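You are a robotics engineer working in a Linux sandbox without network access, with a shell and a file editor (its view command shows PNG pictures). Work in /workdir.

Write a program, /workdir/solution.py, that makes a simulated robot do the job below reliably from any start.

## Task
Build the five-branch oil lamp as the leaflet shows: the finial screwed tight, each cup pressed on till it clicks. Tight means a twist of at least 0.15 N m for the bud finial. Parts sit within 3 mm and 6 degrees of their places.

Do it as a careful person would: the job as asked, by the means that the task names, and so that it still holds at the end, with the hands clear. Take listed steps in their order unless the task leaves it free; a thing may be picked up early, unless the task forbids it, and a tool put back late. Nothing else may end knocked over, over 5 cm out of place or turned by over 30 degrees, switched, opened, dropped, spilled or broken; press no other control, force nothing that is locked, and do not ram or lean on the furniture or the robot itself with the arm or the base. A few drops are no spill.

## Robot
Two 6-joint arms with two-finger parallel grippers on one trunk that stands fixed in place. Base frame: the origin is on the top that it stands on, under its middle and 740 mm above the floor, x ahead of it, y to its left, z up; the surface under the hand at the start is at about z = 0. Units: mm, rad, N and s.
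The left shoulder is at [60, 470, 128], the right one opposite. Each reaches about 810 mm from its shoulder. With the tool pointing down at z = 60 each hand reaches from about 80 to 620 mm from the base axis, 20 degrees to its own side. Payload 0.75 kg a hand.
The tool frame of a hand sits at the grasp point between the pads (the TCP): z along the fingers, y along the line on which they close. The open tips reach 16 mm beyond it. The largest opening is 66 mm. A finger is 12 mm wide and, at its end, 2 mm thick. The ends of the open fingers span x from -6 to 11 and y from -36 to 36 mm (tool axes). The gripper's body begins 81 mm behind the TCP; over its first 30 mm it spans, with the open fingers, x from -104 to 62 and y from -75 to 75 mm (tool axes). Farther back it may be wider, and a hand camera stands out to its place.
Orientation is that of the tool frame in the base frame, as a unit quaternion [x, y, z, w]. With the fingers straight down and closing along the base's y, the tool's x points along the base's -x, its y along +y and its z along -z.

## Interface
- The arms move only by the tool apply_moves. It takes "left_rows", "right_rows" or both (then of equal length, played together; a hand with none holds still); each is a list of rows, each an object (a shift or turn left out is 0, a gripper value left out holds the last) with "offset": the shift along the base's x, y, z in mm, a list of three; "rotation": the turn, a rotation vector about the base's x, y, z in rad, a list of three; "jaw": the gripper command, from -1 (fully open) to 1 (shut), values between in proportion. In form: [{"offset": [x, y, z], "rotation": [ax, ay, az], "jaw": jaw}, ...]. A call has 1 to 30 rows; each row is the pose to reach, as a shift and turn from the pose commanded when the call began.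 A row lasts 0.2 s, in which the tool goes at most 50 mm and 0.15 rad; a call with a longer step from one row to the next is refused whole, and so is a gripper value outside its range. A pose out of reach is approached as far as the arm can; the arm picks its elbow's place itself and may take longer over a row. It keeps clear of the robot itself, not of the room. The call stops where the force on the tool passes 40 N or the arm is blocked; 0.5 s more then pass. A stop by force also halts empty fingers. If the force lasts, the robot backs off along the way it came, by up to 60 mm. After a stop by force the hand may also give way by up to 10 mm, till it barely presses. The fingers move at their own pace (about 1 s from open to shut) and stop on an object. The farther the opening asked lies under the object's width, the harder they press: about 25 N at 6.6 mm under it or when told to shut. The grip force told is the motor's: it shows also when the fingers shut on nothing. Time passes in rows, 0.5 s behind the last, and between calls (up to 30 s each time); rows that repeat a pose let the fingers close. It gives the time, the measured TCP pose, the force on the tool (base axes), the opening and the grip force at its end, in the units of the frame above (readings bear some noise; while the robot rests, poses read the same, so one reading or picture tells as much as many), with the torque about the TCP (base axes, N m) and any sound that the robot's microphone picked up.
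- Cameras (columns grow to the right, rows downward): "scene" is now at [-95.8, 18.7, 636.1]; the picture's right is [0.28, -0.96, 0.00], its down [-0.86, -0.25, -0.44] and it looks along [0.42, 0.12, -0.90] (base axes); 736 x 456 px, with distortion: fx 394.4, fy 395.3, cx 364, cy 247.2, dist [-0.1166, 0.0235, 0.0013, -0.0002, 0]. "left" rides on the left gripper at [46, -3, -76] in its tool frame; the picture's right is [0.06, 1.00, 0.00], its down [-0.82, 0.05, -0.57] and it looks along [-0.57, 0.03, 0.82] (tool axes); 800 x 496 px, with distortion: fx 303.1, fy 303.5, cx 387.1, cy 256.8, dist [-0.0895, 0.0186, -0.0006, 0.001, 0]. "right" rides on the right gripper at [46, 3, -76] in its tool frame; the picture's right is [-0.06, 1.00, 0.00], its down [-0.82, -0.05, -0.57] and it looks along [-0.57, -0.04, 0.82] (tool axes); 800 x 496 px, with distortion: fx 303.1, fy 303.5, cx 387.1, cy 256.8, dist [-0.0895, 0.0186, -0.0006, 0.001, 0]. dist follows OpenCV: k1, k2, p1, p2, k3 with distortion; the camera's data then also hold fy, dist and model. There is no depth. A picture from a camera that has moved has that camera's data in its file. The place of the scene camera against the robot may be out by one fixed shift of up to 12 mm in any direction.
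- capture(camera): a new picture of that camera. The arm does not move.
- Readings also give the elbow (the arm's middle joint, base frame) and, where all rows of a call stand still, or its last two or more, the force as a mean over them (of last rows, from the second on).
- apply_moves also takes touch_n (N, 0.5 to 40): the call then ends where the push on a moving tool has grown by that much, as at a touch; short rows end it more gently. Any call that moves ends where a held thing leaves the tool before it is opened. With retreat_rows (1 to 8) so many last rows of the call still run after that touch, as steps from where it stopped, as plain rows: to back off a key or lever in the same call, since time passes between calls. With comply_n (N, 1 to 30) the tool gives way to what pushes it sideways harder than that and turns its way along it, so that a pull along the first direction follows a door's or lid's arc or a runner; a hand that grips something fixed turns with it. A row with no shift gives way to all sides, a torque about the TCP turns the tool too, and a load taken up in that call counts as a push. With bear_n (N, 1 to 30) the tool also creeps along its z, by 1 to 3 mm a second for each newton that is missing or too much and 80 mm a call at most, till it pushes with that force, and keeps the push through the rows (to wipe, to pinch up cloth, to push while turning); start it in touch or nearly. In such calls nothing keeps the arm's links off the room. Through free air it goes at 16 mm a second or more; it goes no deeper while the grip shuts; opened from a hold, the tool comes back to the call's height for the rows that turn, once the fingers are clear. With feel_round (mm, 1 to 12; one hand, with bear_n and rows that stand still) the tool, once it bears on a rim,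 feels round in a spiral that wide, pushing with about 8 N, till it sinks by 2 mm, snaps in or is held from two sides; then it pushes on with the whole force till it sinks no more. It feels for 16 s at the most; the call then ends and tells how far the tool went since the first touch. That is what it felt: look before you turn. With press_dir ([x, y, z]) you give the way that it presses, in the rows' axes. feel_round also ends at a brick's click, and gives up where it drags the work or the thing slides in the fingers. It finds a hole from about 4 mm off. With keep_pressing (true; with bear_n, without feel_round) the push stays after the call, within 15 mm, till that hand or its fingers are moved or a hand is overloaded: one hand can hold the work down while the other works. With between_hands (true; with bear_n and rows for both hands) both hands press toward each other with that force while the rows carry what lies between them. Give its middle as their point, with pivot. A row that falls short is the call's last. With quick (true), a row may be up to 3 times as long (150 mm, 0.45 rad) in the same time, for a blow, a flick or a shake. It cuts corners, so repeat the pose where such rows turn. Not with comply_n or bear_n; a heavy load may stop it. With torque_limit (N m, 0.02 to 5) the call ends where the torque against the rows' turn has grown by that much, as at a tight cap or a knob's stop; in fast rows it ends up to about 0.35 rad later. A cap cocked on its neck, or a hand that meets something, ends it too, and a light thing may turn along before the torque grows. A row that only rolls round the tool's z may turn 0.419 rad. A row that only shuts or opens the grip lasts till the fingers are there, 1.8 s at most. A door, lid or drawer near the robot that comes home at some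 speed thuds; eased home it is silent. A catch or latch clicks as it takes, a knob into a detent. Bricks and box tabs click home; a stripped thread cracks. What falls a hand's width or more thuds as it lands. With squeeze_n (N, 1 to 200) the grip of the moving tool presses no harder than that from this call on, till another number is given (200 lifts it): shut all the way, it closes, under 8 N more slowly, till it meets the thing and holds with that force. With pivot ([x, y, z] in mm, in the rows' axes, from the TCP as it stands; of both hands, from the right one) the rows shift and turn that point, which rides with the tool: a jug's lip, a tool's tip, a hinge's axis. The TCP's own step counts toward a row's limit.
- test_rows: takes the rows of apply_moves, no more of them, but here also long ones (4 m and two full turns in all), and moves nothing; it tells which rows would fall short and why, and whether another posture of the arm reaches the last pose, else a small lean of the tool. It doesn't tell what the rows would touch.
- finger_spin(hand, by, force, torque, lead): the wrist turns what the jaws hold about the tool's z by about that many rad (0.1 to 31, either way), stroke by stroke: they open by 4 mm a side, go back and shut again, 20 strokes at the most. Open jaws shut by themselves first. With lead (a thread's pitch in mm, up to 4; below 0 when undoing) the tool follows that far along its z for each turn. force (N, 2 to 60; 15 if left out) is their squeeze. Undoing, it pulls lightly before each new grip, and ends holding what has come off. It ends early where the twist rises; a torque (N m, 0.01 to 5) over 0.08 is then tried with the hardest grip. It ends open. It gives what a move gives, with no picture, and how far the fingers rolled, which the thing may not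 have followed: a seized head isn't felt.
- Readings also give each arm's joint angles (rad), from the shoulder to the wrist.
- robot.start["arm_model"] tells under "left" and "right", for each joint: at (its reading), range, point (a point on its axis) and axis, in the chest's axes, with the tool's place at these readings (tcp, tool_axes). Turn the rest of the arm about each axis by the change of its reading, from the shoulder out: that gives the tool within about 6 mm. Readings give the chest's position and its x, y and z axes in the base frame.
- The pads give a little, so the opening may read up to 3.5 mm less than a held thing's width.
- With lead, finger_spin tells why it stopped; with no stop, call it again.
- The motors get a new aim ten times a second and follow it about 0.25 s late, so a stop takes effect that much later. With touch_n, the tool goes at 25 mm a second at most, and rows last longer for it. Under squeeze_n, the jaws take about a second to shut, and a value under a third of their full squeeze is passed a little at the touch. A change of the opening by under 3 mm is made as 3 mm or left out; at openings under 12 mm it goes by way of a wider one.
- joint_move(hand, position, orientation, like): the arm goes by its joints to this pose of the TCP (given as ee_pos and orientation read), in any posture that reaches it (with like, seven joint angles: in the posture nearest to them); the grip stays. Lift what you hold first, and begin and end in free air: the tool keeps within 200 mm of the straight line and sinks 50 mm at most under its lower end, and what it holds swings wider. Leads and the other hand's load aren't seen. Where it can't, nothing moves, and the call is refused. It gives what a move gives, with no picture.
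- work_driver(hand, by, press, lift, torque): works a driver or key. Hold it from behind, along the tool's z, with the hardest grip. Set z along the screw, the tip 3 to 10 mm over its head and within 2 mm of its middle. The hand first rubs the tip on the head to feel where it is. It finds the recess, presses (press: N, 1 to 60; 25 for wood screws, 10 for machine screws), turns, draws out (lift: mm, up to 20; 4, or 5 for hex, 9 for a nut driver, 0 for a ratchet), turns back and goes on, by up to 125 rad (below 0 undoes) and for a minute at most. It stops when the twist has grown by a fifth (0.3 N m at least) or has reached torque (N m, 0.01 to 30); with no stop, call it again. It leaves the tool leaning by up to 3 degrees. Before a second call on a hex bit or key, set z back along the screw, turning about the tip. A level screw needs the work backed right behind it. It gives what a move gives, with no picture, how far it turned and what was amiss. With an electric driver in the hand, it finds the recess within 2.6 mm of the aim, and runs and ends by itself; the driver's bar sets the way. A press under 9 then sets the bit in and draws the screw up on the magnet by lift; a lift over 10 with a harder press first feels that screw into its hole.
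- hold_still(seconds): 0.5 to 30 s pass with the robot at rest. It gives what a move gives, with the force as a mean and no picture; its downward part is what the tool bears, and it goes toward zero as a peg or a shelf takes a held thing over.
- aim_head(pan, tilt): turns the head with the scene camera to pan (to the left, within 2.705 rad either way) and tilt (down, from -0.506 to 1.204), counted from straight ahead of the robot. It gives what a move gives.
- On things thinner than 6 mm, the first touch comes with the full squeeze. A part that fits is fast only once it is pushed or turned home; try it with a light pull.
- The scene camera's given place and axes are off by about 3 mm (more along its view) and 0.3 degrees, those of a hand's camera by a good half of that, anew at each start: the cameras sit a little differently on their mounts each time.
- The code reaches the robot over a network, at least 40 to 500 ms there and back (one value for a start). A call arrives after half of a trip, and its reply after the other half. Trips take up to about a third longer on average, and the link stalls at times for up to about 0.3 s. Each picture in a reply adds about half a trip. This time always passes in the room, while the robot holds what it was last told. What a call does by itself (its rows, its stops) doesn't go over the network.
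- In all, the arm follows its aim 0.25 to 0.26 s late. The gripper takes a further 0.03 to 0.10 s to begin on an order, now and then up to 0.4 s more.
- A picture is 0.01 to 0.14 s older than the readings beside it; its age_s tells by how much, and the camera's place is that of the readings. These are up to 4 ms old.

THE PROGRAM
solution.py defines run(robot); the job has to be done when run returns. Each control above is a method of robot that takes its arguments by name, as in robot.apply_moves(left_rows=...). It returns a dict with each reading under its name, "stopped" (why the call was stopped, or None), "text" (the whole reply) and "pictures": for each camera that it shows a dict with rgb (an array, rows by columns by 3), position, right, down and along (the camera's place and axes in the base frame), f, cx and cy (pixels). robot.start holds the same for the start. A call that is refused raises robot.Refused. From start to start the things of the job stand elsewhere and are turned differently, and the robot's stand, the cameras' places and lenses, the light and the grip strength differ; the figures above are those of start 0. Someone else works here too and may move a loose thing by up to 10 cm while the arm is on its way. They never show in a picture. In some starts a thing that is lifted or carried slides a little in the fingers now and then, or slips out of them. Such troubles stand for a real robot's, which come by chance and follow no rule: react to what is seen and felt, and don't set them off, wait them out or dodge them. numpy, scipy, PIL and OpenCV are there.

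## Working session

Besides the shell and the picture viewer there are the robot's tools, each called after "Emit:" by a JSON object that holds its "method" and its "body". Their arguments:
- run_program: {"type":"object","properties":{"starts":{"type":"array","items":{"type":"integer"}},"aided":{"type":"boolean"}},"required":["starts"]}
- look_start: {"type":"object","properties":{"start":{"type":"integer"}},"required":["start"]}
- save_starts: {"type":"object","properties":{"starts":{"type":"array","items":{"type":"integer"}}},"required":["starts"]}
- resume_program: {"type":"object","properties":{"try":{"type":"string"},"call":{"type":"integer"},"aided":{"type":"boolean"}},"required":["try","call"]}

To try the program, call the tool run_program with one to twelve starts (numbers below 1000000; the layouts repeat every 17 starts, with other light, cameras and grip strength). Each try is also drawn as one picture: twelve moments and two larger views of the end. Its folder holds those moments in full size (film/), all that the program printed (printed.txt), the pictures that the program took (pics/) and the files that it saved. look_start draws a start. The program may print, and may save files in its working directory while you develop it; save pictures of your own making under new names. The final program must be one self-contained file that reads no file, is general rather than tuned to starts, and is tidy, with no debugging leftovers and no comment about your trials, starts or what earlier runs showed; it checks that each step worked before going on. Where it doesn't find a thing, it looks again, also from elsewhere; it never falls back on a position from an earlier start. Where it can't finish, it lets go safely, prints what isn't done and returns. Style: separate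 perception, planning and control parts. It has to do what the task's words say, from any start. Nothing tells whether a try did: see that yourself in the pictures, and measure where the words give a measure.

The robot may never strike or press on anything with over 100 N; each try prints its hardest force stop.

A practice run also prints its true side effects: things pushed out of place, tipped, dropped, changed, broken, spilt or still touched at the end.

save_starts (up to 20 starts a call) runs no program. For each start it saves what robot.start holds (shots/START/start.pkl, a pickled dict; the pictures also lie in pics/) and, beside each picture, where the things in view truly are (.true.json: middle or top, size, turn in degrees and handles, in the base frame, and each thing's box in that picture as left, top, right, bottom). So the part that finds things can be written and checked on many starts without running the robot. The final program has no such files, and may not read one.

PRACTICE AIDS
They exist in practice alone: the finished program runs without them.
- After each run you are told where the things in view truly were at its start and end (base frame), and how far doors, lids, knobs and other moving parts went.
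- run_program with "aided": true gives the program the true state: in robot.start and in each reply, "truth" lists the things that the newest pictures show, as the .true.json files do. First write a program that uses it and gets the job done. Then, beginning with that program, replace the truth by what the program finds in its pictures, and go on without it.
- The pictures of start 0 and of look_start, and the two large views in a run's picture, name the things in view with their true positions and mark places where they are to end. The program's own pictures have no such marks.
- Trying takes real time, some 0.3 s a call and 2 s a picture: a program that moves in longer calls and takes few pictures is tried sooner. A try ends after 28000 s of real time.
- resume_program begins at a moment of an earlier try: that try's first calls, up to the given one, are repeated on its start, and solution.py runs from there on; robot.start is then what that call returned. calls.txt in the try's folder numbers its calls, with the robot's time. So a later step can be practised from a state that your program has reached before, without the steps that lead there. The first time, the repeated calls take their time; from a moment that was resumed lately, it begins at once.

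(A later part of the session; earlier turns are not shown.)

Emit:
{"method": "run_program", "body": {"starts": [6,15,9,10], "aided": true}}

```text
start 6: the program ran to its end; ended at 103 s after 42 calls; force stops 0; side effects: none; picture: runs/027_start6/film.png
truly, at the start (base frame, mm): lamp foot middle [200.0, -12.0, 100.0], turned 55.0 degrees; bulb stem middle [503.0, 254.0, 22.0], turned 129.0 degrees; five-hole hub middle [491.0, 103.0, 16.0], turned -92.0 degrees; banded stem middle [317.0, -132.0, 26.0], turned -136.0 degrees; top bowl middle [353.0, -202.0, 11.0], turned 13.0 degrees; scroll branch middle [374.0, 145.0, 14.0], turned -28.0 degrees; scroll branch middle [164.0, 133.0, 14.0], turned 141.0 degrees; scroll branch middle [280.0, 355.0, 8.0], turned -176.0 degrees; scroll branch middle [343.0, 8.0, 14.0], turned -124.0 degrees; scroll branch middle [209.0, 234.0, 14.0], turned -129.0 degrees; bud finial middle [186.0, -161.0, 26.0], turned 12.0 degrees; wick cup middle [395.0, -87.0, 13.0], turned 165.0 degrees; wick cup middle [389.0, -320.0, 13.0], turned -147.0 degrees; wick cup middle [448.0, -14.0, 13.0], turned 81.0 degrees; wick cup middle [229.0, -322.0, 13.0], turned 139.0 degrees; wick cup middle [470.0, -365.0, 13.0], turned -177.0 degrees
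truly, at the end (base frame, mm): lamp foot middle [200.0, -12.0, 100.0], turned 55.0 degrees; bulb stem middle [502.0, 253.0, 22.0], turned 129.0 degrees; five-hole hub middle [491.0, 103.0, 16.0], turned -92.0 degrees; banded stem middle [317.0, -132.0, 26.0], turned -136.0 degrees; top bowl middle [353.0, -202.0, 11.0], turned 13.0 degrees; scroll branch middle [374.0, 145.0, 14.0], turned -28.0 degrees; scroll branch middle [164.0, 133.0, 14.0], turned 141.0 degrees; scroll branch middle [280.0, 355.0, 8.0], turned -176.0 degrees; scroll branch middle [343.0, 8.0, 14.0], turned -124.0 degrees; scroll branch middle [209.0, 234.0, 14.0], turned -129.0 degrees; bud finial middle [186.0, -161.0, 26.0], turned 12.0 degrees; wick cup middle [395.0, -87.0, 13.0], turned 165.0 degrees; wick cup middle [389.0, -320.0, 13.0], turned -147.0 degrees; wick cup middle [448.0, -14.0, 13.0], turned 81.0 degrees; wick cup middle [229.0, -322.0, 13.0], turned 139.0 degrees; wick cup middle [470.0, -365.0, 13.0], turned -177.0 degrees
setback #42 the fingers did not get hold of the bulb stem
n.py", line 2040, in step
    self.worker.perform(move)
    ~~~~~~~~~~~~~~~~~~~^^^^^^
  File "solution.py", line 2086, in g
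    r=f(self,*a,**k)
  File "solution.py", line 2002, in perform
    self.pick(move)
    ~~~~~~~~~^^^^^^
  File "solution.py", line 1838, in pick
    part.attach(arm.hand, self.grasp(move))
                          ~~~~~~~~~~^^^^^^
  File "solution.py", line 2086, in g
    r=f(self,*a,**k)
  File "solution.py", line 1831, in grasp
    raise Setback(f"the fingers did not get hold of the {part.shape.name}")
<run_path>.Setback: the fingers did not get hold of the bulb stem

calls 42 real 122 cpu 26 lamp 1

start 15: the program ran to its end; ended at 118 s after 43 calls; force stops 0; side effects: none; picture: runs/027_start15/film.png
truly, at the start (base frame, mm): lamp foot middle [290.0, -5.0, 100.0], turned -173.0 degrees; bulb stem middle [302.0, -341.0, 22.0], turned -53.0 degrees; five-hole hub middle [505.0, 25.0, 16.0], turned -86.0 degrees; banded stem middle [250.0, -161.0, 26.0], turned -98.0 degrees; top bowl middle [413.0, -225.0, 11.0], turned -149.0 degrees; scroll branch middle [238.0, 167.0, 14.0], turned -29.0 degrees; scroll branch middle [502.0, 149.0, 14.0], turned -67.0 degrees; scroll branch middle [523.0, 251.0, 14.0], turned 37.0 degrees; scroll branch middle [287.0, 279.0, 8.0], turned -65.0 degrees; scroll branch middle [202.0, 352.0, 14.0], turned -144.0 degrees; bud finial middle [313.0, -258.0, 26.0], turned 19.0 degrees; wick cup middle [214.0, -451.0, 13.0], turned 45.0 degrees; wick cup middle [392.0, -368.0, 13.0], turned -103.0 degrees; wick cup middle [129.0, -77.0, 13.0], turned -132.0 degrees; wick cup middle [481.0, -379.0, 13.0], turned -33.0 degrees; wick cup middle [498.0, -129.0, 13.0], turned -3.0 degrees
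truly, at the end (base frame, mm): lamp foot middle [290.0, -5.0, 100.0], turned -173.0 degrees; bulb stem middle [302.0, -341.0, 22.0], turned -53.0 degrees; five-hole hub middle [505.0, 25.0, 16.0], turned -86.0 degrees; banded stem middle [250.0, -161.0, 26.0], turned -98.0 degrees; top bowl middle [413.0, -225.0, 11.0], turned -149.0 degrees; scroll branch middle [238.0, 167.0, 14.0], turned -29.0 degrees; scroll branch middle [502.0, 149.0, 14.0], turned -67.0 degrees; scroll branch middle [523.0, 251.0, 14.0], turned 37.0 degrees; scroll branch middle [287.0, 279.0, 8.0], turned -65.0 degrees; scroll branch middle [202.0, 352.0, 14.0], turned -144.0 degrees; bud finial middle [313.0, -258.0, 26.0], turned 19.0 degrees; wick cup middle [214.0, -451.0, 13.0], turned 45.0 degrees; wick cup middle [392.0, -368.0, 13.0], turned -103.0 degrees; wick cup middle [129.0, -77.0, 13.0], turned -132.0 degrees; wick cup middle [481.0, -379.0, 13.0], turned -33.0 degrees; wick cup middle [498.0, -129.0, 13.0], turned -3.0 degrees
setback #43 the fingers did not get hold of the lamp foot
 File "solution.py", line 2086, in g
    r=f(self,*a,**k)
  File "solution.py", line 2034, in step
    return self.worker.slide_foot(planner.slide(step))
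           ~~~~~~~~~~~~~~~~~~~~~~^^^^^^^^^^^^^^^^^^^^^
  File "solution.py", line 2086, in g
    r=f(self,*a,**k)
  File "solution.py", line 1871, in slide_foot
    self.grasp(move)
    ~~~~~~~~~~^^^^^^
  File "solution.py", line 2086, in g
    r=f(self,*a,**k)
  File "solution.py", line 1831, in grasp
    raise Setback(f"the fingers did not get hold of the {part.shape.name}")
<run_path>.Setback: the fingers did not get hold of the lamp foot

calls 43 real 131 cpu 29 lamp 1

start 9: the program ran to its end; ended at 107 s after 48 calls; force stops 0; side effects: none; picture: runs/027_start9/film.png
truly, at the start (base frame, mm): lamp foot middle [192.0, -145.0, 100.0], turned 110.0 degrees; bulb stem middle [411.0, 71.0, 22.0], turned -51.0 degrees; five-hole hub middle [429.0, -77.0, 16.0], turned -120.0 degrees; banded stem middle [218.0, -358.0, 26.0], turned 8.0 degrees; top bowl middle [424.0, -304.0, 11.0], turned -123.0 degrees; scroll branch middle [249.0, 283.0, 8.0], turned -105.0 degrees; scroll branch middle [80.0, 109.0, 14.0], turned -36.0 degrees; scroll branch middle [492.0, 213.0, 14.0], turned -114.0 degrees; scroll branch middle [103.0, 2.0, 14.0], turned 79.0 degrees; scroll branch middle [311.0, -154.0, 14.0], turned 69.0 degrees; bud finial middle [432.0, -157.0, 26.0], turned 58.0 degrees; wick cup middle [512.0, -412.0, 13.0], turned 25.0 degrees; wick cup middle [86.0, -307.0, 13.0], turned 84.0 degrees; wick cup middle [406.0, -219.0, 13.0], turned -115.0 degrees; wick cup middle [331.0, -404.0, 13.0], turned 64.0 degrees; wick cup middle [268.0, -549.0, 13.0], turned -173.0 degrees
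truly, at the end (base frame, mm): lamp foot middle [192.0, -145.0, 100.0], turned 110.0 degrees; bulb stem middle [413.0, 70.0, 22.0], turned -51.0 degrees; five-hole hub middle [429.0, -77.0, 16.0], turned -120.0 degrees; banded stem middle [218.0, -358.0, 26.0], turned 8.0 degrees; top bowl middle [424.0, -304.0, 11.0], turned -123.0 degrees; scroll branch middle [249.0, 283.0, 8.0], turned -105.0 degrees; scroll branch middle [80.0, 109.0, 14.0], turned -36.0 degrees; scroll branch middle [492.0, 213.0, 14.0], turned -114.0 degrees; scroll branch middle [103.0, 2.0, 14.0], turned 79.0 degrees; scroll branch middle [311.0, -154.0, 14.0], turned 69.0 degrees; bud finial middle [432.0, -157.0, 26.0], turned 58.0 degrees; wick cup middle [512.0, -412.0, 13.0], turned 25.0 degrees; wick cup middle [86.0, -307.0, 13.0], turned 84.0 degrees; wick cup middle [406.0, -219.0, 13.0], turned -115.0 degrees; wick cup middle [331.0, -404.0, 13.0], turned 64.0 degrees; wick cup middle [268.0, -549.0, 13.0], turned -173.0 degrees
setback #48 the fingers did not get hold of the bulb stem
n.py", line 2040, in step
    self.worker.perform(move)
    ~~~~~~~~~~~~~~~~~~~^^^^^^
  File "solution.py", line 2086, in g
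    r=f(self,*a,**k)
  File "solution.py", line 2002, in perform
    self.pick(move)
    ~~~~~~~~~^^^^^^
  File "solution.py", line 1838, in pick
    part.attach(arm.hand, self.grasp(move))
                          ~~~~~~~~~~^^^^^^
  File "solution.py", line 2086, in g
    r=f(self,*a,**k)
  File "solution.py", line 1831, in grasp
    raise Setback(f"the fingers did not get hold of the {part.shape.name}")
<run_path>.Setback: the fingers did not get hold of the bulb stem

calls 48 real 133 cpu 28 lamp 1

start 10: the program ran to its end; ended at 96 s after 44 calls; force stops 0; side effects: none; picture: runs/027_start10/film.png
truly, at the start (base frame, mm): lamp foot middle [325.0, 122.0, 100.0], turned 118.0 degrees; bulb stem middle [130.0, 236.0, 22.0], turned -41.0 degrees; five-hole hub middle [486.0, 223.0, 16.0], turned -87.0 degrees; banded stem middle [187.0, 245.0, 26.0], turned -98.0 degrees; top bowl middle [487.0, -32.0, 11.0], turned -141.0 degrees; scroll branch middle [162.0, 585.0, 14.0], turned 176.0 degrees; scroll branch middle [346.0, 279.0, 14.0], turned 157.0 degrees; scroll branch middle [505.0, 561.0, 14.0], turned -67.0 degrees; scroll branch middle [180.0, 378.0, 14.0], turned -132.0 degrees; scroll branch middle [484.0, 327.0, 14.0], turned -90.0 degrees; bud finial middle [333.0, -48.0, 26.0], turned -109.0 degrees; wick cup middle [193.0, -1.0, 13.0], turned -121.0 degrees; wick cup middle [370.0, -139.0, 13.0], turned 14.0 degrees; wick cup middle [143.0, -97.0, 13.0], turned 156.0 degrees; wick cup middle [487.0, 85.0, 13.0], turned 116.0 degrees; wick cup middle [443.0, -131.0, 13.0], turned 25.0 degrees
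truly, at the end (base frame, mm): lamp foot middle [325.0, 122.0, 100.0], turned 118.0 degrees; bulb stem middle [129.0, 237.0, 22.0], turned -41.0 degrees; five-hole hub middle [486.0, 223.0, 16.0], turned -87.0 degrees; banded stem middle [187.0, 245.0, 26.0], turned -98.0 degrees; top bowl middle [487.0, -32.0, 11.0], turned -141.0 degrees; scroll branch middle [162.0, 585.0, 14.0], turned 176.0 degrees; scroll branch middle [346.0, 279.0, 14.0], turned 157.0 degrees; scroll branch middle [505.0, 561.0, 14.0], turned -67.0 degrees; scroll branch middle [180.0, 378.0, 14.0], turned -132.0 degrees; scroll branch middle [484.0, 327.0, 14.0], turned -90.0 degrees; bud finial middle [333.0, -48.0, 26.0], turned -109.0 degrees; wick cup middle [193.0, -1.0, 13.0], turned -121.0 degrees; wick cup middle [370.0, -139.0, 13.0], turned 14.0 degrees; wick cup middle [143.0, -97.0, 13.0], turned 156.0 degrees; wick cup middle [487.0, 85.0, 13.0], turned 116.0 degrees; wick cup middle [443.0, -131.0, 13.0], turned 25.0 degrees
setback #44 the fingers did not get hold of the bulb stem
n.py", line 2040, in step
    self.worker.perform(move)
    ~~~~~~~~~~~~~~~~~~~^^^^^^
  File "solution.py", line 2086, in g
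    r=f(self,*a,**k)
  File "solution.py", line 2002, in perform
    self.pick(move)
    ~~~~~~~~~^^^^^^
  File "solution.py", line 1838, in pick
    part.attach(arm.hand, self.grasp(move))
                          ~~~~~~~~~~^^^^^^
  File "solution.py", line 2086, in g
    r=f(self,*a,**k)
  File "solution.py", line 1831, in grasp
    raise Setback(f"the fingers did not get hold of the {part.shape.name}")
<run_path>.Setback: the fingers did not get hold of the bulb stem

calls 44 real 118 cpu 26 lamp 1
```

```bash
cd /workdir && wc -l src/* && grep -n "^def \|^class \|^    def " src/*.py | awk -F: '{print $1": "$3}' | sort | uniq -d; ls runs | tail -8; grep -n "grip" runs/027_start6/trace.txt | tail -8
```

```text
   113 src/10_geometry.py
    68 src/15_kinematics.py
   271 src/20_solids.py
    85 src/30_parts.py
   271 src/40_vision.py
   206 src/50_finding.py
   172 src/55_bench.py
    63 src/60_grips.py
   305 src/65_planning.py
   150 src/70_control.py
   282 src/80_skills.py
    37 src/90_job.py
  2023 total
src/20_solids.py:     def distance(self, points)
src/20_solids.py:     def edges(self, eye, spacing)
src/20_solids.py:     def surface(self, spacing)
026_start30
026_start31
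026_start32
026_start33
027_start10
027_start15
027_start6
027_start9
22: perform #33 t110 left bulb stem at [502. 252.  22.] grip [ 0.  0. 42.] lean 0.45i -> seat [199. -15. 192.] q [-1.31  0.2   1.32  0.08  1.18  0.07]
32:   .grip #41 31.40 F [-5.6  1.7  0.7] ex [-0.6  0.3 -0.2]
33:   .grip #42 50.40 F [-5.4  2.6  0.4] ex [-0.5  0.3 -0.2]
```

```bash
cd /workdir && cat src/10_geometry.py src/15_kinematics.py src/20_solids.py src/30_parts.py
```

```text
from collections import namedtuple

import cv2
import numpy as np
from scipy.optimize import linear_sum_assignment
from scipy.sparse.csgraph import dijkstra
from scipy.spatial import ConvexHull
from scipy.spatial.transform import Rotation

# ======================================================================================
# Geometry: poses are 4 x 4 matrices; twists are (shift, rotation vector). mm and rad.
# ======================================================================================

UP = np.array([0.0, 0.0, 1.0])
norm = np.linalg.norm


def unit(v):
    return v / np.maximum(norm(v, axis=-1, keepdims=True), 1e-9)


def wrap(angle):
    return (angle + np.pi) % (2 * np.pi) - np.pi


def ramp(value, low, high):
    return np.clip((value - low) / (high - low), 0, 1)


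def evenly(count, span=2 * np.pi):
    return np.linspace(0, span, count, endpoint=False)


def heading(v):
    return np.arctan2(v[1], v[0])


def from_twist(twist):
    pose = np.eye(4)
    pose[:3, :3] = cv2.Rodrigues(np.array(twist[3:], float))[0]
    pose[:3, 3] = twist[:3]
    return pose


def to_twist(pose):
    return np.r_[pose[:3, 3], Rotation.from_matrix(pose[:3, :3]).as_rotvec()]


def shift(x=0.0, y=0.0, z=0.0):
    return from_twist([x, y, z, 0, 0, 0])


def turn(x=0.0, y=0.0, z=0.0):
    return from_twist([0, 0, 0, x, y, z])


def inverse(pose):
    result = np.eye(4)
    result[:3, :3] = pose[:3, :3].T
    result[:3, 3] = -pose[:3, 3] @ pose[:3, :3]
    return result


def apply(pose, points):
    return np.asarray(points, float) @ pose[:3, :3].T + pose[:3, 3]


def difference(goal, pose):
    """The shift and the turn, both in base axes, that lead from pose to goal."""
    return np.r_[goal[:3, 3] - pose[:3, 3], to_twist(goal @ inverse(pose))[3:]]


def displaced(pose, step):
    """The pose after a shift and a turn about its own origin, both in base axes."""
    result = from_twist(step)
    result[:3, :3] = result[:3, :3] @ pose[:3, :3]
    result[:3, 3] += pose[:3, 3]
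    return result


def lean(pose):
    return np.arccos(np.clip(pose[2, 2], -1, 1))


def adjoint(pose):
    """Carries twists from the pose's own frame into the frame that it is given in."""
    axes = pose[:3, :3]
    return np.block([[axes, np.cross(pose[:3, 3], axes.T).T], [np.zeros((3, 3)), axes]])


class Frame:
    """A pose that may ride on another frame."""

    def __init__(self, pose, parent=None):
        self.pose, self.parent = pose, parent

    @property
    def world(self):
        return self.pose if self.parent is None else self.parent.world @ self.pose

    def chain(self):
        return [self] + ([] if self.parent is None else self.parent.chain())

    def attach(self, parent, world=None):
        world = self.world if world is None else world
        self.pose = world if parent is None else inverse(parent.world) @ world
        self.parent = parent

    def doubt(self, shifts, turns, about=None):
        """How the frame may be off: a twist of one standard deviation for each axis of a world pose."""
        sigma = np.r_[np.broadcast_to(shifts, 3), np.broadcast_to(turns, 3)]
        columns = np.diag(sigma)[:, sigma > 0]
        return {self: columns if about is None else adjoint(inverse(self.world) @ about) @ columns}
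class Linkage:
    """One arm. Its joints: waist, shoulder, elbow, forearm roll, wrist pitch, wrist roll.

    The errors are those of the six joint readings, of the arm's stand and of its camera's mount.
    """

    UPPER_ARM, CROOK = np.hypot(300.0, 59.55), np.arctan2(59.55, 300.0)
    FOREARM, HAND = 300.0, 199.7
    LOWEST = np.array([-2.3, -1.3, 0.56, -2.4, 0.25, -2.92])
    HIGHEST = np.array([2.3, 1.15, 2.75, 2.4, 2.1, 2.92])
    USUAL_ERRORS = np.r_[0.03, 0.015, 0.015, 0.07, 0.02, 0.035,
                         4, 4, 4, 0.006, 0.006, 0.001,
                         1.6, 1.6, 1.6, 0.003, 0.003, 0.003]

    def __init__(self, shoulder, mount=np.eye(4), errors=0 * USUAL_ERRORS):
        self.shoulder, self.mount, self.errors = np.array(shoulder, float), mount, errors
        self.stand = shift(*shoulder) @ from_twist(errors[6:12])

    def corrected(self, change):
        return Linkage(self.shoulder, self.mount, self.errors + change)

    def frames(self, joints):
        """The poses of upper arm, forearm and tool; each has its z along the link."""
        waist, shoulder, elbow, twist, pitch, roll = joints + self.errors[:6]
        upper = self.stand @ turn(z=waist) @ turn(y=shoulder + self.CROOK)
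        fore = upper @ from_twist([0, 0, self.UPPER_ARM, 0, elbow - self.CROOK, 0])
        wrist = fore @ from_twist([0, 0, self.FOREARM, 0, 0, twist]) @ turn(y=pitch)
        return upper, fore, wrist @ from_twist([0, 0, self.HAND, 0, 0, roll])

    def pose(self, joints):
        return self.frames(joints)[2]

    def camera(self, joints):
        return self.pose(joints) @ self.mount @ from_twist(self.errors[12:])

    def joints(self, poses):
        """Joint angles for one tool pose or a stack of them; out of reach the arm is straight."""
        poses = inverse(self.stand) @ poses
        x, y, z = np.moveaxis(poses[..., :3, 3] - self.HAND * poses[..., :3, 2], -1, 0)
        a, b = self.UPPER_ARM, self.FOREARM
        bend = np.arccos(np.clip((x * x + y * y + z * z - a * a - b * b) / (2 * a * b), -1, 1))
        upper = np.arctan2(np.hypot(x, y), z) - np.arctan2(b * np.sin(bend), a + b * np.cos(bend))
        waist, fore = np.arctan2(y, x), upper + bend
        along = np.stack([np.sin(fore) * np.cos(waist), np.sin(fore) * np.sin(waist), np.cos(fore)], -1)
        across = np.stack([-np.sin(waist), np.cos(waist), 0 * waist], -1)
        wrist = np.stack([np.cross(across, along), across, along], -2) @ poses[..., :3, :3]
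        return np.stack([waist, upper - self.CROOK, bend + self.CROOK,
                         np.arctan2(wrist[..., 1, 2], wrist[..., 0, 2]), np.arccos(np.clip(wrist[..., 2, 2], -1, 1)),
                         np.arctan2(wrist[..., 2, 1], -wrist[..., 2, 0])], -1) - self.errors[:6]

    def levers(self, joints):
        """How far the wrist lies out from the shoulder and from the elbow."""
        fore = self.FOREARM * np.sin(joints[..., 1] + joints[..., 2])
        return self.UPPER_ARM * np.sin(joints[..., 1] + self.CROOK) + fore, fore

    def leeway(self, joints):
        """How far the nearest joint is from its limit; the hand must pass forearm and shoulder."""
        forearm = np.maximum(2.5 - abs(joints[..., 5]), 1.75 - joints[..., 4])
        shoulder = (self.levers(joints)[0] - 170) / self.FOREARM
        return np.min([(joints - self.LOWEST).min(-1), (self.HIGHEST - joints).min(-1), forearm, shoulder], axis=0)

    def bearing(self, point):
        return heading(point - self.shoulder)

    def posture(self, bearing, distance, height, pitch=0.0, sway=0.0, roll=0.0):
        """Joint angles that put the tool, pointing about downward, so far from the shoulder."""
        return self.joints(from_twist([*self.shoulder[:2], height, 0, 0, bearing]) @ shift(x=distance)
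                           @ turn(y=np.pi - pitch) @ turn(x=sway) @ turn(z=roll))
# ======================================================================================
# Shapes: what the parts look like and what room they take
# ======================================================================================

PLAIN, BRASS, DARK = range(3)  # edge kinds: any contrast, brass outline, dark on its outer side
CREASE = np.cos(np.radians(38))


class Solid:
    """A body made from a flat, counter-clockwise outline."""

    CELL, BORDER = 0.25, 2.0

    def __init__(self, outline, dark=(), brass=True):
        self.outline = np.array(outline, float)
        self.brass = brass
        self.sides = np.roll(self.outline, -1, 0) - self.outline
        self.normals = unit(self.sides[:, ::-1] * [1, -1])
        self.before = np.roll(self.normals, 1, 0)
        self.convex = (self.before * self.sides).sum(1) < 0
        self.sharp = (self.before * self.normals).sum(1) < CREASE
        self.dark = np.isin(np.arange(len(self.outline)), dark)
        self.low, self.high = self.outline.min(0), self.outline.max(0)
        cells = (self.outline - self.low + self.BORDER) / self.CELL
        size = np.int32(cells.max(0) + self.BORDER / self.CELL) + 2
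        inside = cv2.fillPoly(np.zeros(size[::-1], np.uint8), [np.int32(cells * 16)], 1, shift=4)
        self.field = self.CELL * (cv2.distanceTransform(1 - inside, cv2.DIST_L2, 5)
                                  - cv2.distanceTransform(inside, cv2.DIST_L2, 5) + inside)

    def flat_distance(self, a, b):
        near_a, near_b = (np.clip(v, low - self.BORDER, high + self.BORDER)
                          for v, low, high in zip((a, b), self.low, self.high))
        column, row = (np.int32((v - low + self.BORDER) / self.CELL + 0.5)
                       for v, low in zip((near_a, near_b), self.low))
        return self.field[row, column] + np.hypot(a - near_a, b - near_b)

    def along_sides(self, spacing):
        """Evenly spaced points of the outline and the side that each lies on."""
        ends = np.cumsum(norm(self.sides, axis=1))
        way = np.arange(min(spacing, ends[-1]) / 2, ends[-1], spacing)
        side = np.searchsorted(ends, way)
        corners = self.outline[side] + self.sides[side]
        return corners - unit(self.sides[side]) * (ends[side] - way)[:, None], side

    def corner_edges(self, eye, points, tangents, first, second, sharp, convex, shade):
        """Of edges between two faces, those that can show: points, tangents, outsides, kinds."""
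        front = [((eye - points) * n).sum(1) > 0 for n in (first, second)]
        contour = (front[0] != front[1]) & convex
        keep = contour | (front[0] & front[1] & (sharp | (shade != 0)))
        outside = np.where(front[0][:, None], np.cross(first, tangents), np.cross(tangents, second))
        border = ~contour & (shade != 0)
        outside[border] *= shade[border, None]
        kinds = np.where(border, DARK, np.where(contour & self.brass & (shade == 0), BRASS, PLAIN))
        return points[keep], tangents[keep], outside[keep], kinds[keep]


class Lathe(Solid):
    """An outline of (radius, z) turned about the upright axis through (x, 0)."""

    def __init__(self, outline, x=0.0, **looks):
        super().__init__(outline, **looks)
        self.centre = np.array([x, 0.0, 0.0])
        radius = self.high[0]
        self.box = self.centre + [[-radius, -radius, self.low[1]], [radius, radius, self.high[1]]]

    def distance(self, points):
        radius = np.hypot(points[..., 0] - self.centre[0], points[..., 1])
        return self.flat_distance(np.maximum(radius, 1.0), points[..., 2])

    @staticmethod
    def spun(flat, angles):
        return np.c_[flat[:, 0] * np.cos(angles), flat[:, 0] * np.sin(angles), flat[:, 1]]

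    @staticmethod
    def rings(radii, spacing):
        counts = np.int32(np.ceil(np.pi * radii / spacing)) * 2
        angles = np.concatenate([np.linspace(0, 2 * np.pi, n, endpoint=False) for n in counts])
        return np.repeat(np.arange(len(radii)), counts), angles

    def surface(self, spacing):
        flat = np.r_[self.along_sides(spacing)[0], self.outline[self.sharp & self.convex]]
        ring, angles = self.rings(flat[:, 0], spacing)
        return self.spun(flat[ring], angles) + self.centre

    def edges(self, eye, spacing):
        ring, angles = self.rings(self.outline[:, 0], spacing)
        shade = np.int32(self.dark) - np.roll(self.dark, 1)
        found = [self.corner_edges(
            eye, self.spun(self.outline[ring], angles) + self.centre,
            np.c_[-np.sin(angles), np.cos(angles), 0 * angles],
            self.spun(self.before[ring], angles), self.spun(self.normals[ring], angles),
            self.sharp[ring], self.convex[ring], shade[ring])]
        flat, side = self.along_sides(spacing)
        eye = eye - self.centre
        across, upward = self.normals[side].T
        grazing = (flat[:, 0] - upward * (eye[2] - flat[:, 1]) / np.maximum(across, 1e-6)) \
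            / max(norm(eye[:2]), 1e-6)
        keep = (across > 0.05) & (abs(grazing) < 0.95)
        flat, side = flat[keep], side[keep]
        for sign in (-1, 1):
            angles = heading(eye) + sign * np.arccos(grazing[keep])
            found.append((self.spun(flat, angles) + self.centre,
                          self.spun(unit(self.sides[side]), angles),
                          self.spun(self.normals[side], angles),
                          np.where(self.brass & ~self.dark[side], BRASS, PLAIN)))
        return found


class Faceted(Lathe):
    """A turned outline that is cut into flat facets."""

    def __init__(self, outline, facets):
        super().__init__(outline)
        self.facets = facets

    def distance(self, points):
        return super().distance(points) + 0.7

    def edges(self, eye, spacing):
        half = np.pi / self.facets
        flat, side = self.along_sides(spacing)
        counts = np.int32(np.ceil(2 * half * self.outline[:, 0] / spacing))
        ring = np.repeat(np.arange(len(counts)), counts)
        share = np.concatenate([(np.arange(n) + 0.5) / max(n, 1) for n in counts])[:, None]
        never, found = np.zeros(len(side), bool), []
        for angle in 2 * half * np.arange(self.facets):
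            ridge, middle = np.full(len(side), angle), np.full(len(ring), angle + half)
            found.append(self.corner_edges(
                eye, self.spun(flat, ridge), -self.spun(unit(self.sides[side]), ridge),
                self.spun(self.normals[side], ridge - half), self.spun(self.normals[side], ridge + half),
                never, ~never, 0 * side))
            ends = [self.spun(self.outline[ring], middle + sign * half) for sign in (-1, 1)]
            found.append(self.corner_edges(
                eye, ends[0] + share * (ends[1] - ends[0]), unit(ends[1] - ends[0]),
                self.spun(self.before[ring], middle), self.spun(self.normals[ring], middle),
                self.sharp[ring], self.convex[ring], 0 * ring))
        return found


class Prism(Solid):
    """An outline of (x, z) drawn out to both sides along y."""

    def __init__(self, outline, half, **looks):
        super().__init__(outline, **looks)
        self.half = half
        self.box = np.array([[self.low[0], -half, self.low[1]], [self.high[0], half, self.high[1]]])

    def distance(self, points):
        flat = self.flat_distance(points[..., 0], points[..., 2])
        deep = abs(points[..., 1]) - self.half
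        return np.where((flat > 0) & (deep > 0), np.hypot(flat, deep), np.maximum(flat, deep))

    @staticmethod
    def raised(flat, y=0.0):
        return np.c_[flat[:, 0], np.broadcast_to(y, len(flat)), flat[:, 1]]

    def surface(self, spacing):
        flat = np.r_[self.along_sides(spacing)[0], self.outline[self.sharp & self.convex]]
        layers = np.linspace(-self.half, self.half, int(2 * self.half / spacing) + 2)
        return np.concatenate([self.raised(flat, y) for y in layers])

    def edges(self, eye, spacing):
        flat, side = self.along_sides(spacing)
        every, found = np.ones(len(side), bool), []
        for sign in (-1, 1):
            wall, face = self.raised(self.normals[side]), self.raised(0 * flat, sign)
            found.append(self.corner_edges(eye, self.raised(flat, sign * self.half),
                                           np.cross(face, wall), wall, face, every, every, 0 * side))
        count = int(np.ceil(2 * self.half / spacing))
        corner = np.repeat(np.arange(len(self.outline)), count)
        y = np.tile(((np.arange(count) + 0.5) * 2 / count - 1) * self.half, len(self.outline))
        found.append(self.corner_edges(
            eye, self.raised(self.outline[corner], y), self.raised(0 * self.outline[corner], 1),
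            self.raised(self.before[corner]), self.raised(self.normals[corner]),
            self.sharp[corner], self.convex[corner], 0 * corner))
        return found


class Hull:
    """A convex body that takes room and blocks the sight but is not looked for."""

    def __init__(self, *layers):
        """Each layer is a rectangle: (x from, x to, y from, y to, z)."""
        corners = np.array([(x, y, layer[4]) for layer in layers for x in layer[:2] for y in layer[2:4]], float)
        hull = ConvexHull(corners)
        self.planes = np.unique(hull.equations.round(6), axis=0)
        self.triangles = corners[hull.simplices]
        self.box = np.array([corners.min(0), corners.max(0)])

    def distance(self, points):
        return (points @ self.planes[:, :3].T + self.planes[:, 3]).max(-1)

    def surface(self, spacing):
        n = int(2 * norm(self.box[1] - self.box[0]) / spacing)
        shares = np.array([(i, j, n - i - j) for i in range(n + 1) for j in range(n + 1 - i)]) / n
        points = (shares @ self.triangles).reshape(-1, 3)
        points = points[np.argsort(-norm(points - self.box.mean(0), axis=1))]
        return points[np.unique(np.round(points / spacing), axis=0, return_index=True)[1]]


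def block(x, y, z):
    return Hull(*[(*x, *y, level) for level in z])


class Shape:
    """Solids, and the dark mouths of square sockets in a face that looks up.

    Period is the turn about z after which it looks the same (0: any turn). Rests are the
    turns about x and y in which it can lie on a level top, the usual one first.
    """

    SOCKET_MOUTH = 7.2

    def __init__(self, name, solids, period=0.0, rests=((0, 0),), sockets=(), spacing=5.0):
        self.name, self.solids, self.period, self.sockets = name, solids, period, sockets
        self.rests = [turn(y=y) @ turn(x=x) for x, y in rests]
        self.points = np.concatenate([solid.surface(spacing) for solid in solids])
        self.low, self.high = self.points.min(0), self.points.max(0)
        self.middle = (self.low + self.high) / 2
        self.radius = norm(self.points - self.middle, axis=1).max()

    def distance(self, points):
        return np.min([solid.distance(points) for solid in self.solids], axis=0)

    def edges(self, eye, spacing):
        found = [edges for solid in self.solids for edges in solid.edges(eye, spacing)]
        count = int(np.ceil(1.5 * self.SOCKET_MOUTH / spacing))
        rim = np.c_[np.full(count, 0.5), np.linspace(-0.45, 0.45, count + 2)[1:-1], np.zeros(count)]
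        for socket in self.sockets:
            if eye[2] > socket[2, 3]:
                for quarter in range(4):
                    side = socket @ turn(z=quarter * np.pi / 2)
                    found.append((apply(side, rim * self.SOCKET_MOUTH), np.tile(side[:3, 1], (count, 1)),
                                  np.tile(-side[:3, 0], (count, 1)), np.full(count, DARK)))
        return [np.concatenate(column) for column in zip(*found)]

    def hides(self, eye, points, margin=-0.3):
        """Which of the lines of sight from the eye to the points pass through the shape."""
        hidden = np.zeros(len(points), bool)
        rays = unit(eye - points)
        rays[rays == 0] = 1e-9
        for solid in self.solids:
            box = solid.box + [[-margin], [margin]]
            cuts = (box[:, None] - points) / rays
            near = np.maximum(cuts.min(0).max(1), 0)
            far = np.minimum(cuts.max(0).min(1), norm(eye - points, axis=1))
            hit = np.flatnonzero((far > near) & ~hidden)
            if len(hit):
                steps = np.linspace(near[hit], far[hit], min(int((far - near)[hit].max()) + 3, 48)).T
                samples = points[hit, None] + steps[..., None] * rays[hit, None]
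                hidden[hit] = solid.distance(samples).min(1) < margin
        return hidden


class Body(Frame):
    """A shape at a pose."""

    def __init__(self, shape, pose, parent=None):
        super().__init__(pose, parent)
        self.shape = shape

    @property
    def middle(self):
        return apply(self.world, self.shape.middle)

    @property
    def points(self):
        return apply(self.world, self.shape.points)

    def distance(self, points):
        return self.shape.distance(apply(inverse(self.world), points))
# ======================================================================================
# The lamp's parts and the robot's hand
# ======================================================================================

ROD_TOP = 200.0
TENON_LENGTH = 13.0
PIN_X, PIN_SEAT, PIN_TOP = 66.0, 27.3, 33.3
SOCKETS = [turn(z=2 * np.pi * k / 5) @ shift(21.5, 0, 15.1) for k in range(5)]

FOOT = Shape("lamp foot", [
    Lathe([(0, 0), (62, 0), (62, 4.9), (57.8, 5.9), (56.8, 7.9), (56, 9.6), (44.7, 14), (27.1, 23.8),
           (17.4, 32.1), (15.2, 35.9), (16.5, 38.5), (16.5, 39.6), (0, 39.6)], dark=[5]),
    Lathe([(0, 39.6), (3, 39.6), (3, ROD_TOP - 1), (2, ROD_TOP), (0, ROD_TOP)], brass=False)])
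BULB = Shape("bulb stem", [
    Lathe([(3.3, 0), (14, 0), (14, 3.8), (10.3, 6.8), (15.2, 12.9), (17.5, 17.1), (18, 22), (17.1, 27.9),
           (14.2, 32.7), (10.4, 37.1), (14, 40.1), (14, 44), (4.1, 44), (3.3, 43.1)], dark=[13])],
    rests=[(0, 0), (0, 1.57)])
HUB = Shape("five-hole hub", [
    Lathe([(3.2, 0), (30, 0), (31, 1), (31, 13.8), (30, 15.1), (12, 15.1), (12, 31), (3.2, 31)], dark=[7])],
    period=2 * np.pi / 5, rests=[(0, 0), (0, 2.42), (0, np.pi)], sockets=SOCKETS)
BANDED = Shape("banded stem", [
    Lathe([(3.3, 0), (11.5, 0), (11.5, 4), (9, 6), (9, 11), (11.5, 13), (9, 15.5), (10.8, 18), (10.8, 34),
           (9, 36.5), (11.5, 39), (9, 41), (9, 46), (11.5, 48), (11.5, 52), (4.1, 52), (3.3, 51)],
          dark=[7, 16])],
    rests=[(0, 0), (0, 1.57)])
BOWL = Shape("top bowl", [
    Lathe([(3.2, 0), (12.9, 0), (12.9, 3.3), (27.9, 11), (27.9, 19.6), (28.5, 19.7), (28.2, 21.3),
           (25.9, 21.3), (25.9, 13.5), (8, 10.5), (8, 22), (3.2, 22)], dark=[11])],
    rests=[(0, 0), (0, np.pi)])
FINIAL = Shape("bud finial", [
    Lathe([(0, 0), (11, 0), (8.1, 12.1), (0, 12.1)]),
    Faceted([(0, 12.1), (8.2, 12.1), (13, 16.9), (12.9, 29.6), (1, 52), (0, 52)], facets=8)],
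    period=np.pi / 4, rests=[(0, 0), (0, 1.57)])
CUP = Shape("wick cup", [
    Lathe([(0, 0), (11.7, 0), (11.7, 1.4), (8, 6.9), (20.9, 14.8), (20.9, 24.4), (21.5, 24.6), (20.9, 26),
           (18.8, 26), (18.8, 17.1), (0, 12)])],
    rests=[(0, 0), (0, 1.01), (0, np.pi)])
BRANCH = Shape("scroll branch", [
    Prism([(-5, 0), (6.9, 0), (10.9, 1.3), (15, 3.7), (19, 7), (22.8, 9.9), (28, 11.4), (33.2, 10.3),
           (38.2, 6.5), (43.3, 3.6), (48.2, 1.6), (53, 0.8), (57.9, 1.4), (62.8, 3.4), (67, 6.6), (69.7, 11.9),
           (70.9, 18), (70.9, 22.6), (61.1, 22.6), (61.1, 18.2), (59.9, 13.9), (57.3, 11.5), (53.2, 10.5),
           (48.1, 12.1), (43.1, 15.1), (38.3, 18.5), (33.2, 20.8), (27.9, 21), (22.9, 20.3), (17.6, 18.4),
           (12.8, 14.9), (9.2, 11.6), (5.7, 10), (-1.5, 10), (-5, 7.6)], half=5.0),
    Prism([(-3.35, -TENON_LENGTH), (3.35, -TENON_LENGTH), (3.35, 0), (-3.35, 0)], half=3.35),
    Lathe([(0, 21.1), (6, 21.1), (11, 25.2), (11, PIN_SEAT), (3, PIN_SEAT), (3, PIN_TOP - 1), (2, PIN_TOP),
           (0, PIN_TOP)], x=PIN_X)],
    period=2 * np.pi, rests=[(0, 0.26), (1.57, -0.12), (-1.57, -0.12), (np.pi, -0.3)])
BRANCH_ASTRIDE = turn(y=-0.1)  # with the tenon on the table and the belly on the board

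KIT = [FOOT, BULB, HUB, BANDED, BOWL, FINIAL] + 5 * [BRANCH] + 5 * [CUP]  # in the leaflet's order
SEATS = {BULB: (FOOT, [shift(z=39.8)]), HUB: (FOOT, [shift(z=83.8)]), BANDED: (FOOT, [shift(z=114.8)]),
         BOWL: (FOOT, [shift(z=166.8)]), FINIAL: (FOOT, [shift(z=188.8)]),
         BRANCH: (HUB, SOCKETS), CUP: (BRANCH, [shift(PIN_X, 0, PIN_SEAT)])}
# How loosely each part sits: shifts and turns in its own axes.
PLAY = {BULB: (0.3, 0), HUB: (0.3, [0, 0, 0.02]), BANDED: (0.3, 0), BOWL: (0.3, 0), FINIAL: (0.3, [0, 0, 0.05]),
        BRANCH: (0.5, 0.02), CUP: (0.5, [0.02, 0.02, 0])}

BOARD_TOP = 20.0
BOARD = Shape("board", [Prism([(-55, 0), (55, 0), (55, BOARD_TOP), (-55, BOARD_TOP)], half=125)], spacing=7)
LEAFLET = Shape("leaflet", [Prism([(0, 0), (190, 0), (151, 260)], half=211, brass=False)], spacing=16)


def finger_shape(side):
    """One finger with its carriage, in the tool frame as it stands when the hand is shut."""
    blade = [(-2.5, 7.5, 0, 2, 16), (-16, 21, 2.5, 22, -25), (-27, 32, 4.5, 30, -58)]
    carriage = [(20, 27, 7, 28, -40), (20, 37, 7, 31, -50), (-20, 36, 7, 31, -60), (-20, 28, 7, 31, -80)]
    return Shape("finger", [Hull(*[(a, b, side * c, side * d, z) for a, b, c, d, z in layers])
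                            for layers in (blade, carriage)])


FINGERS = {side: finger_shape(side) for side in (-1, 1)}
PALM = Shape("hand", [
    block((-22, 28), (-78, 78), (-110, -78)), block((-35, 32), (-20, 20), (-135, -85)),
    block((28, 62), (-12, 12), (-95, -72)), block((-115, -35), (-25, 25), (-145, -97)),
    block((-30, 30), (-30, 30), (-230, -135))], spacing=12)
PALM_CORNERS = PALM.points[ConvexHull(PALM.points).vertices]
UPPER_ARM = Shape("upper arm", [block((-80, 30), (-35, 35), (0, 330))], spacing=20)
FOREARM = Shape("forearm", [block((-30, 30), (-35, 35), (-30, 300))], spacing=20)
ARM_BASE = Shape("arm base", [Lathe([(0, 0), (110, 0), (110, 14), (80, 14), (80, 90), (55, 160), (0, 160)])],
                 spacing=12)
MAST = Shape("mast", [Lathe([(0, 0), (58, 0), (58, 115), (0, 115)]),
                      Hull((-35, 35, -35, 35, 110), (-140, -60, -35, 35, 520))], spacing=12)
SHOULDERS = {"left": (60.0, 470.0, 128.0), "right": (60.0, -470.0, 128.0)}
OPEN = 66.0
PAD = np.array([2.5, 0.0, 10.0])  # the middle of the finger pads in the tool frame
```

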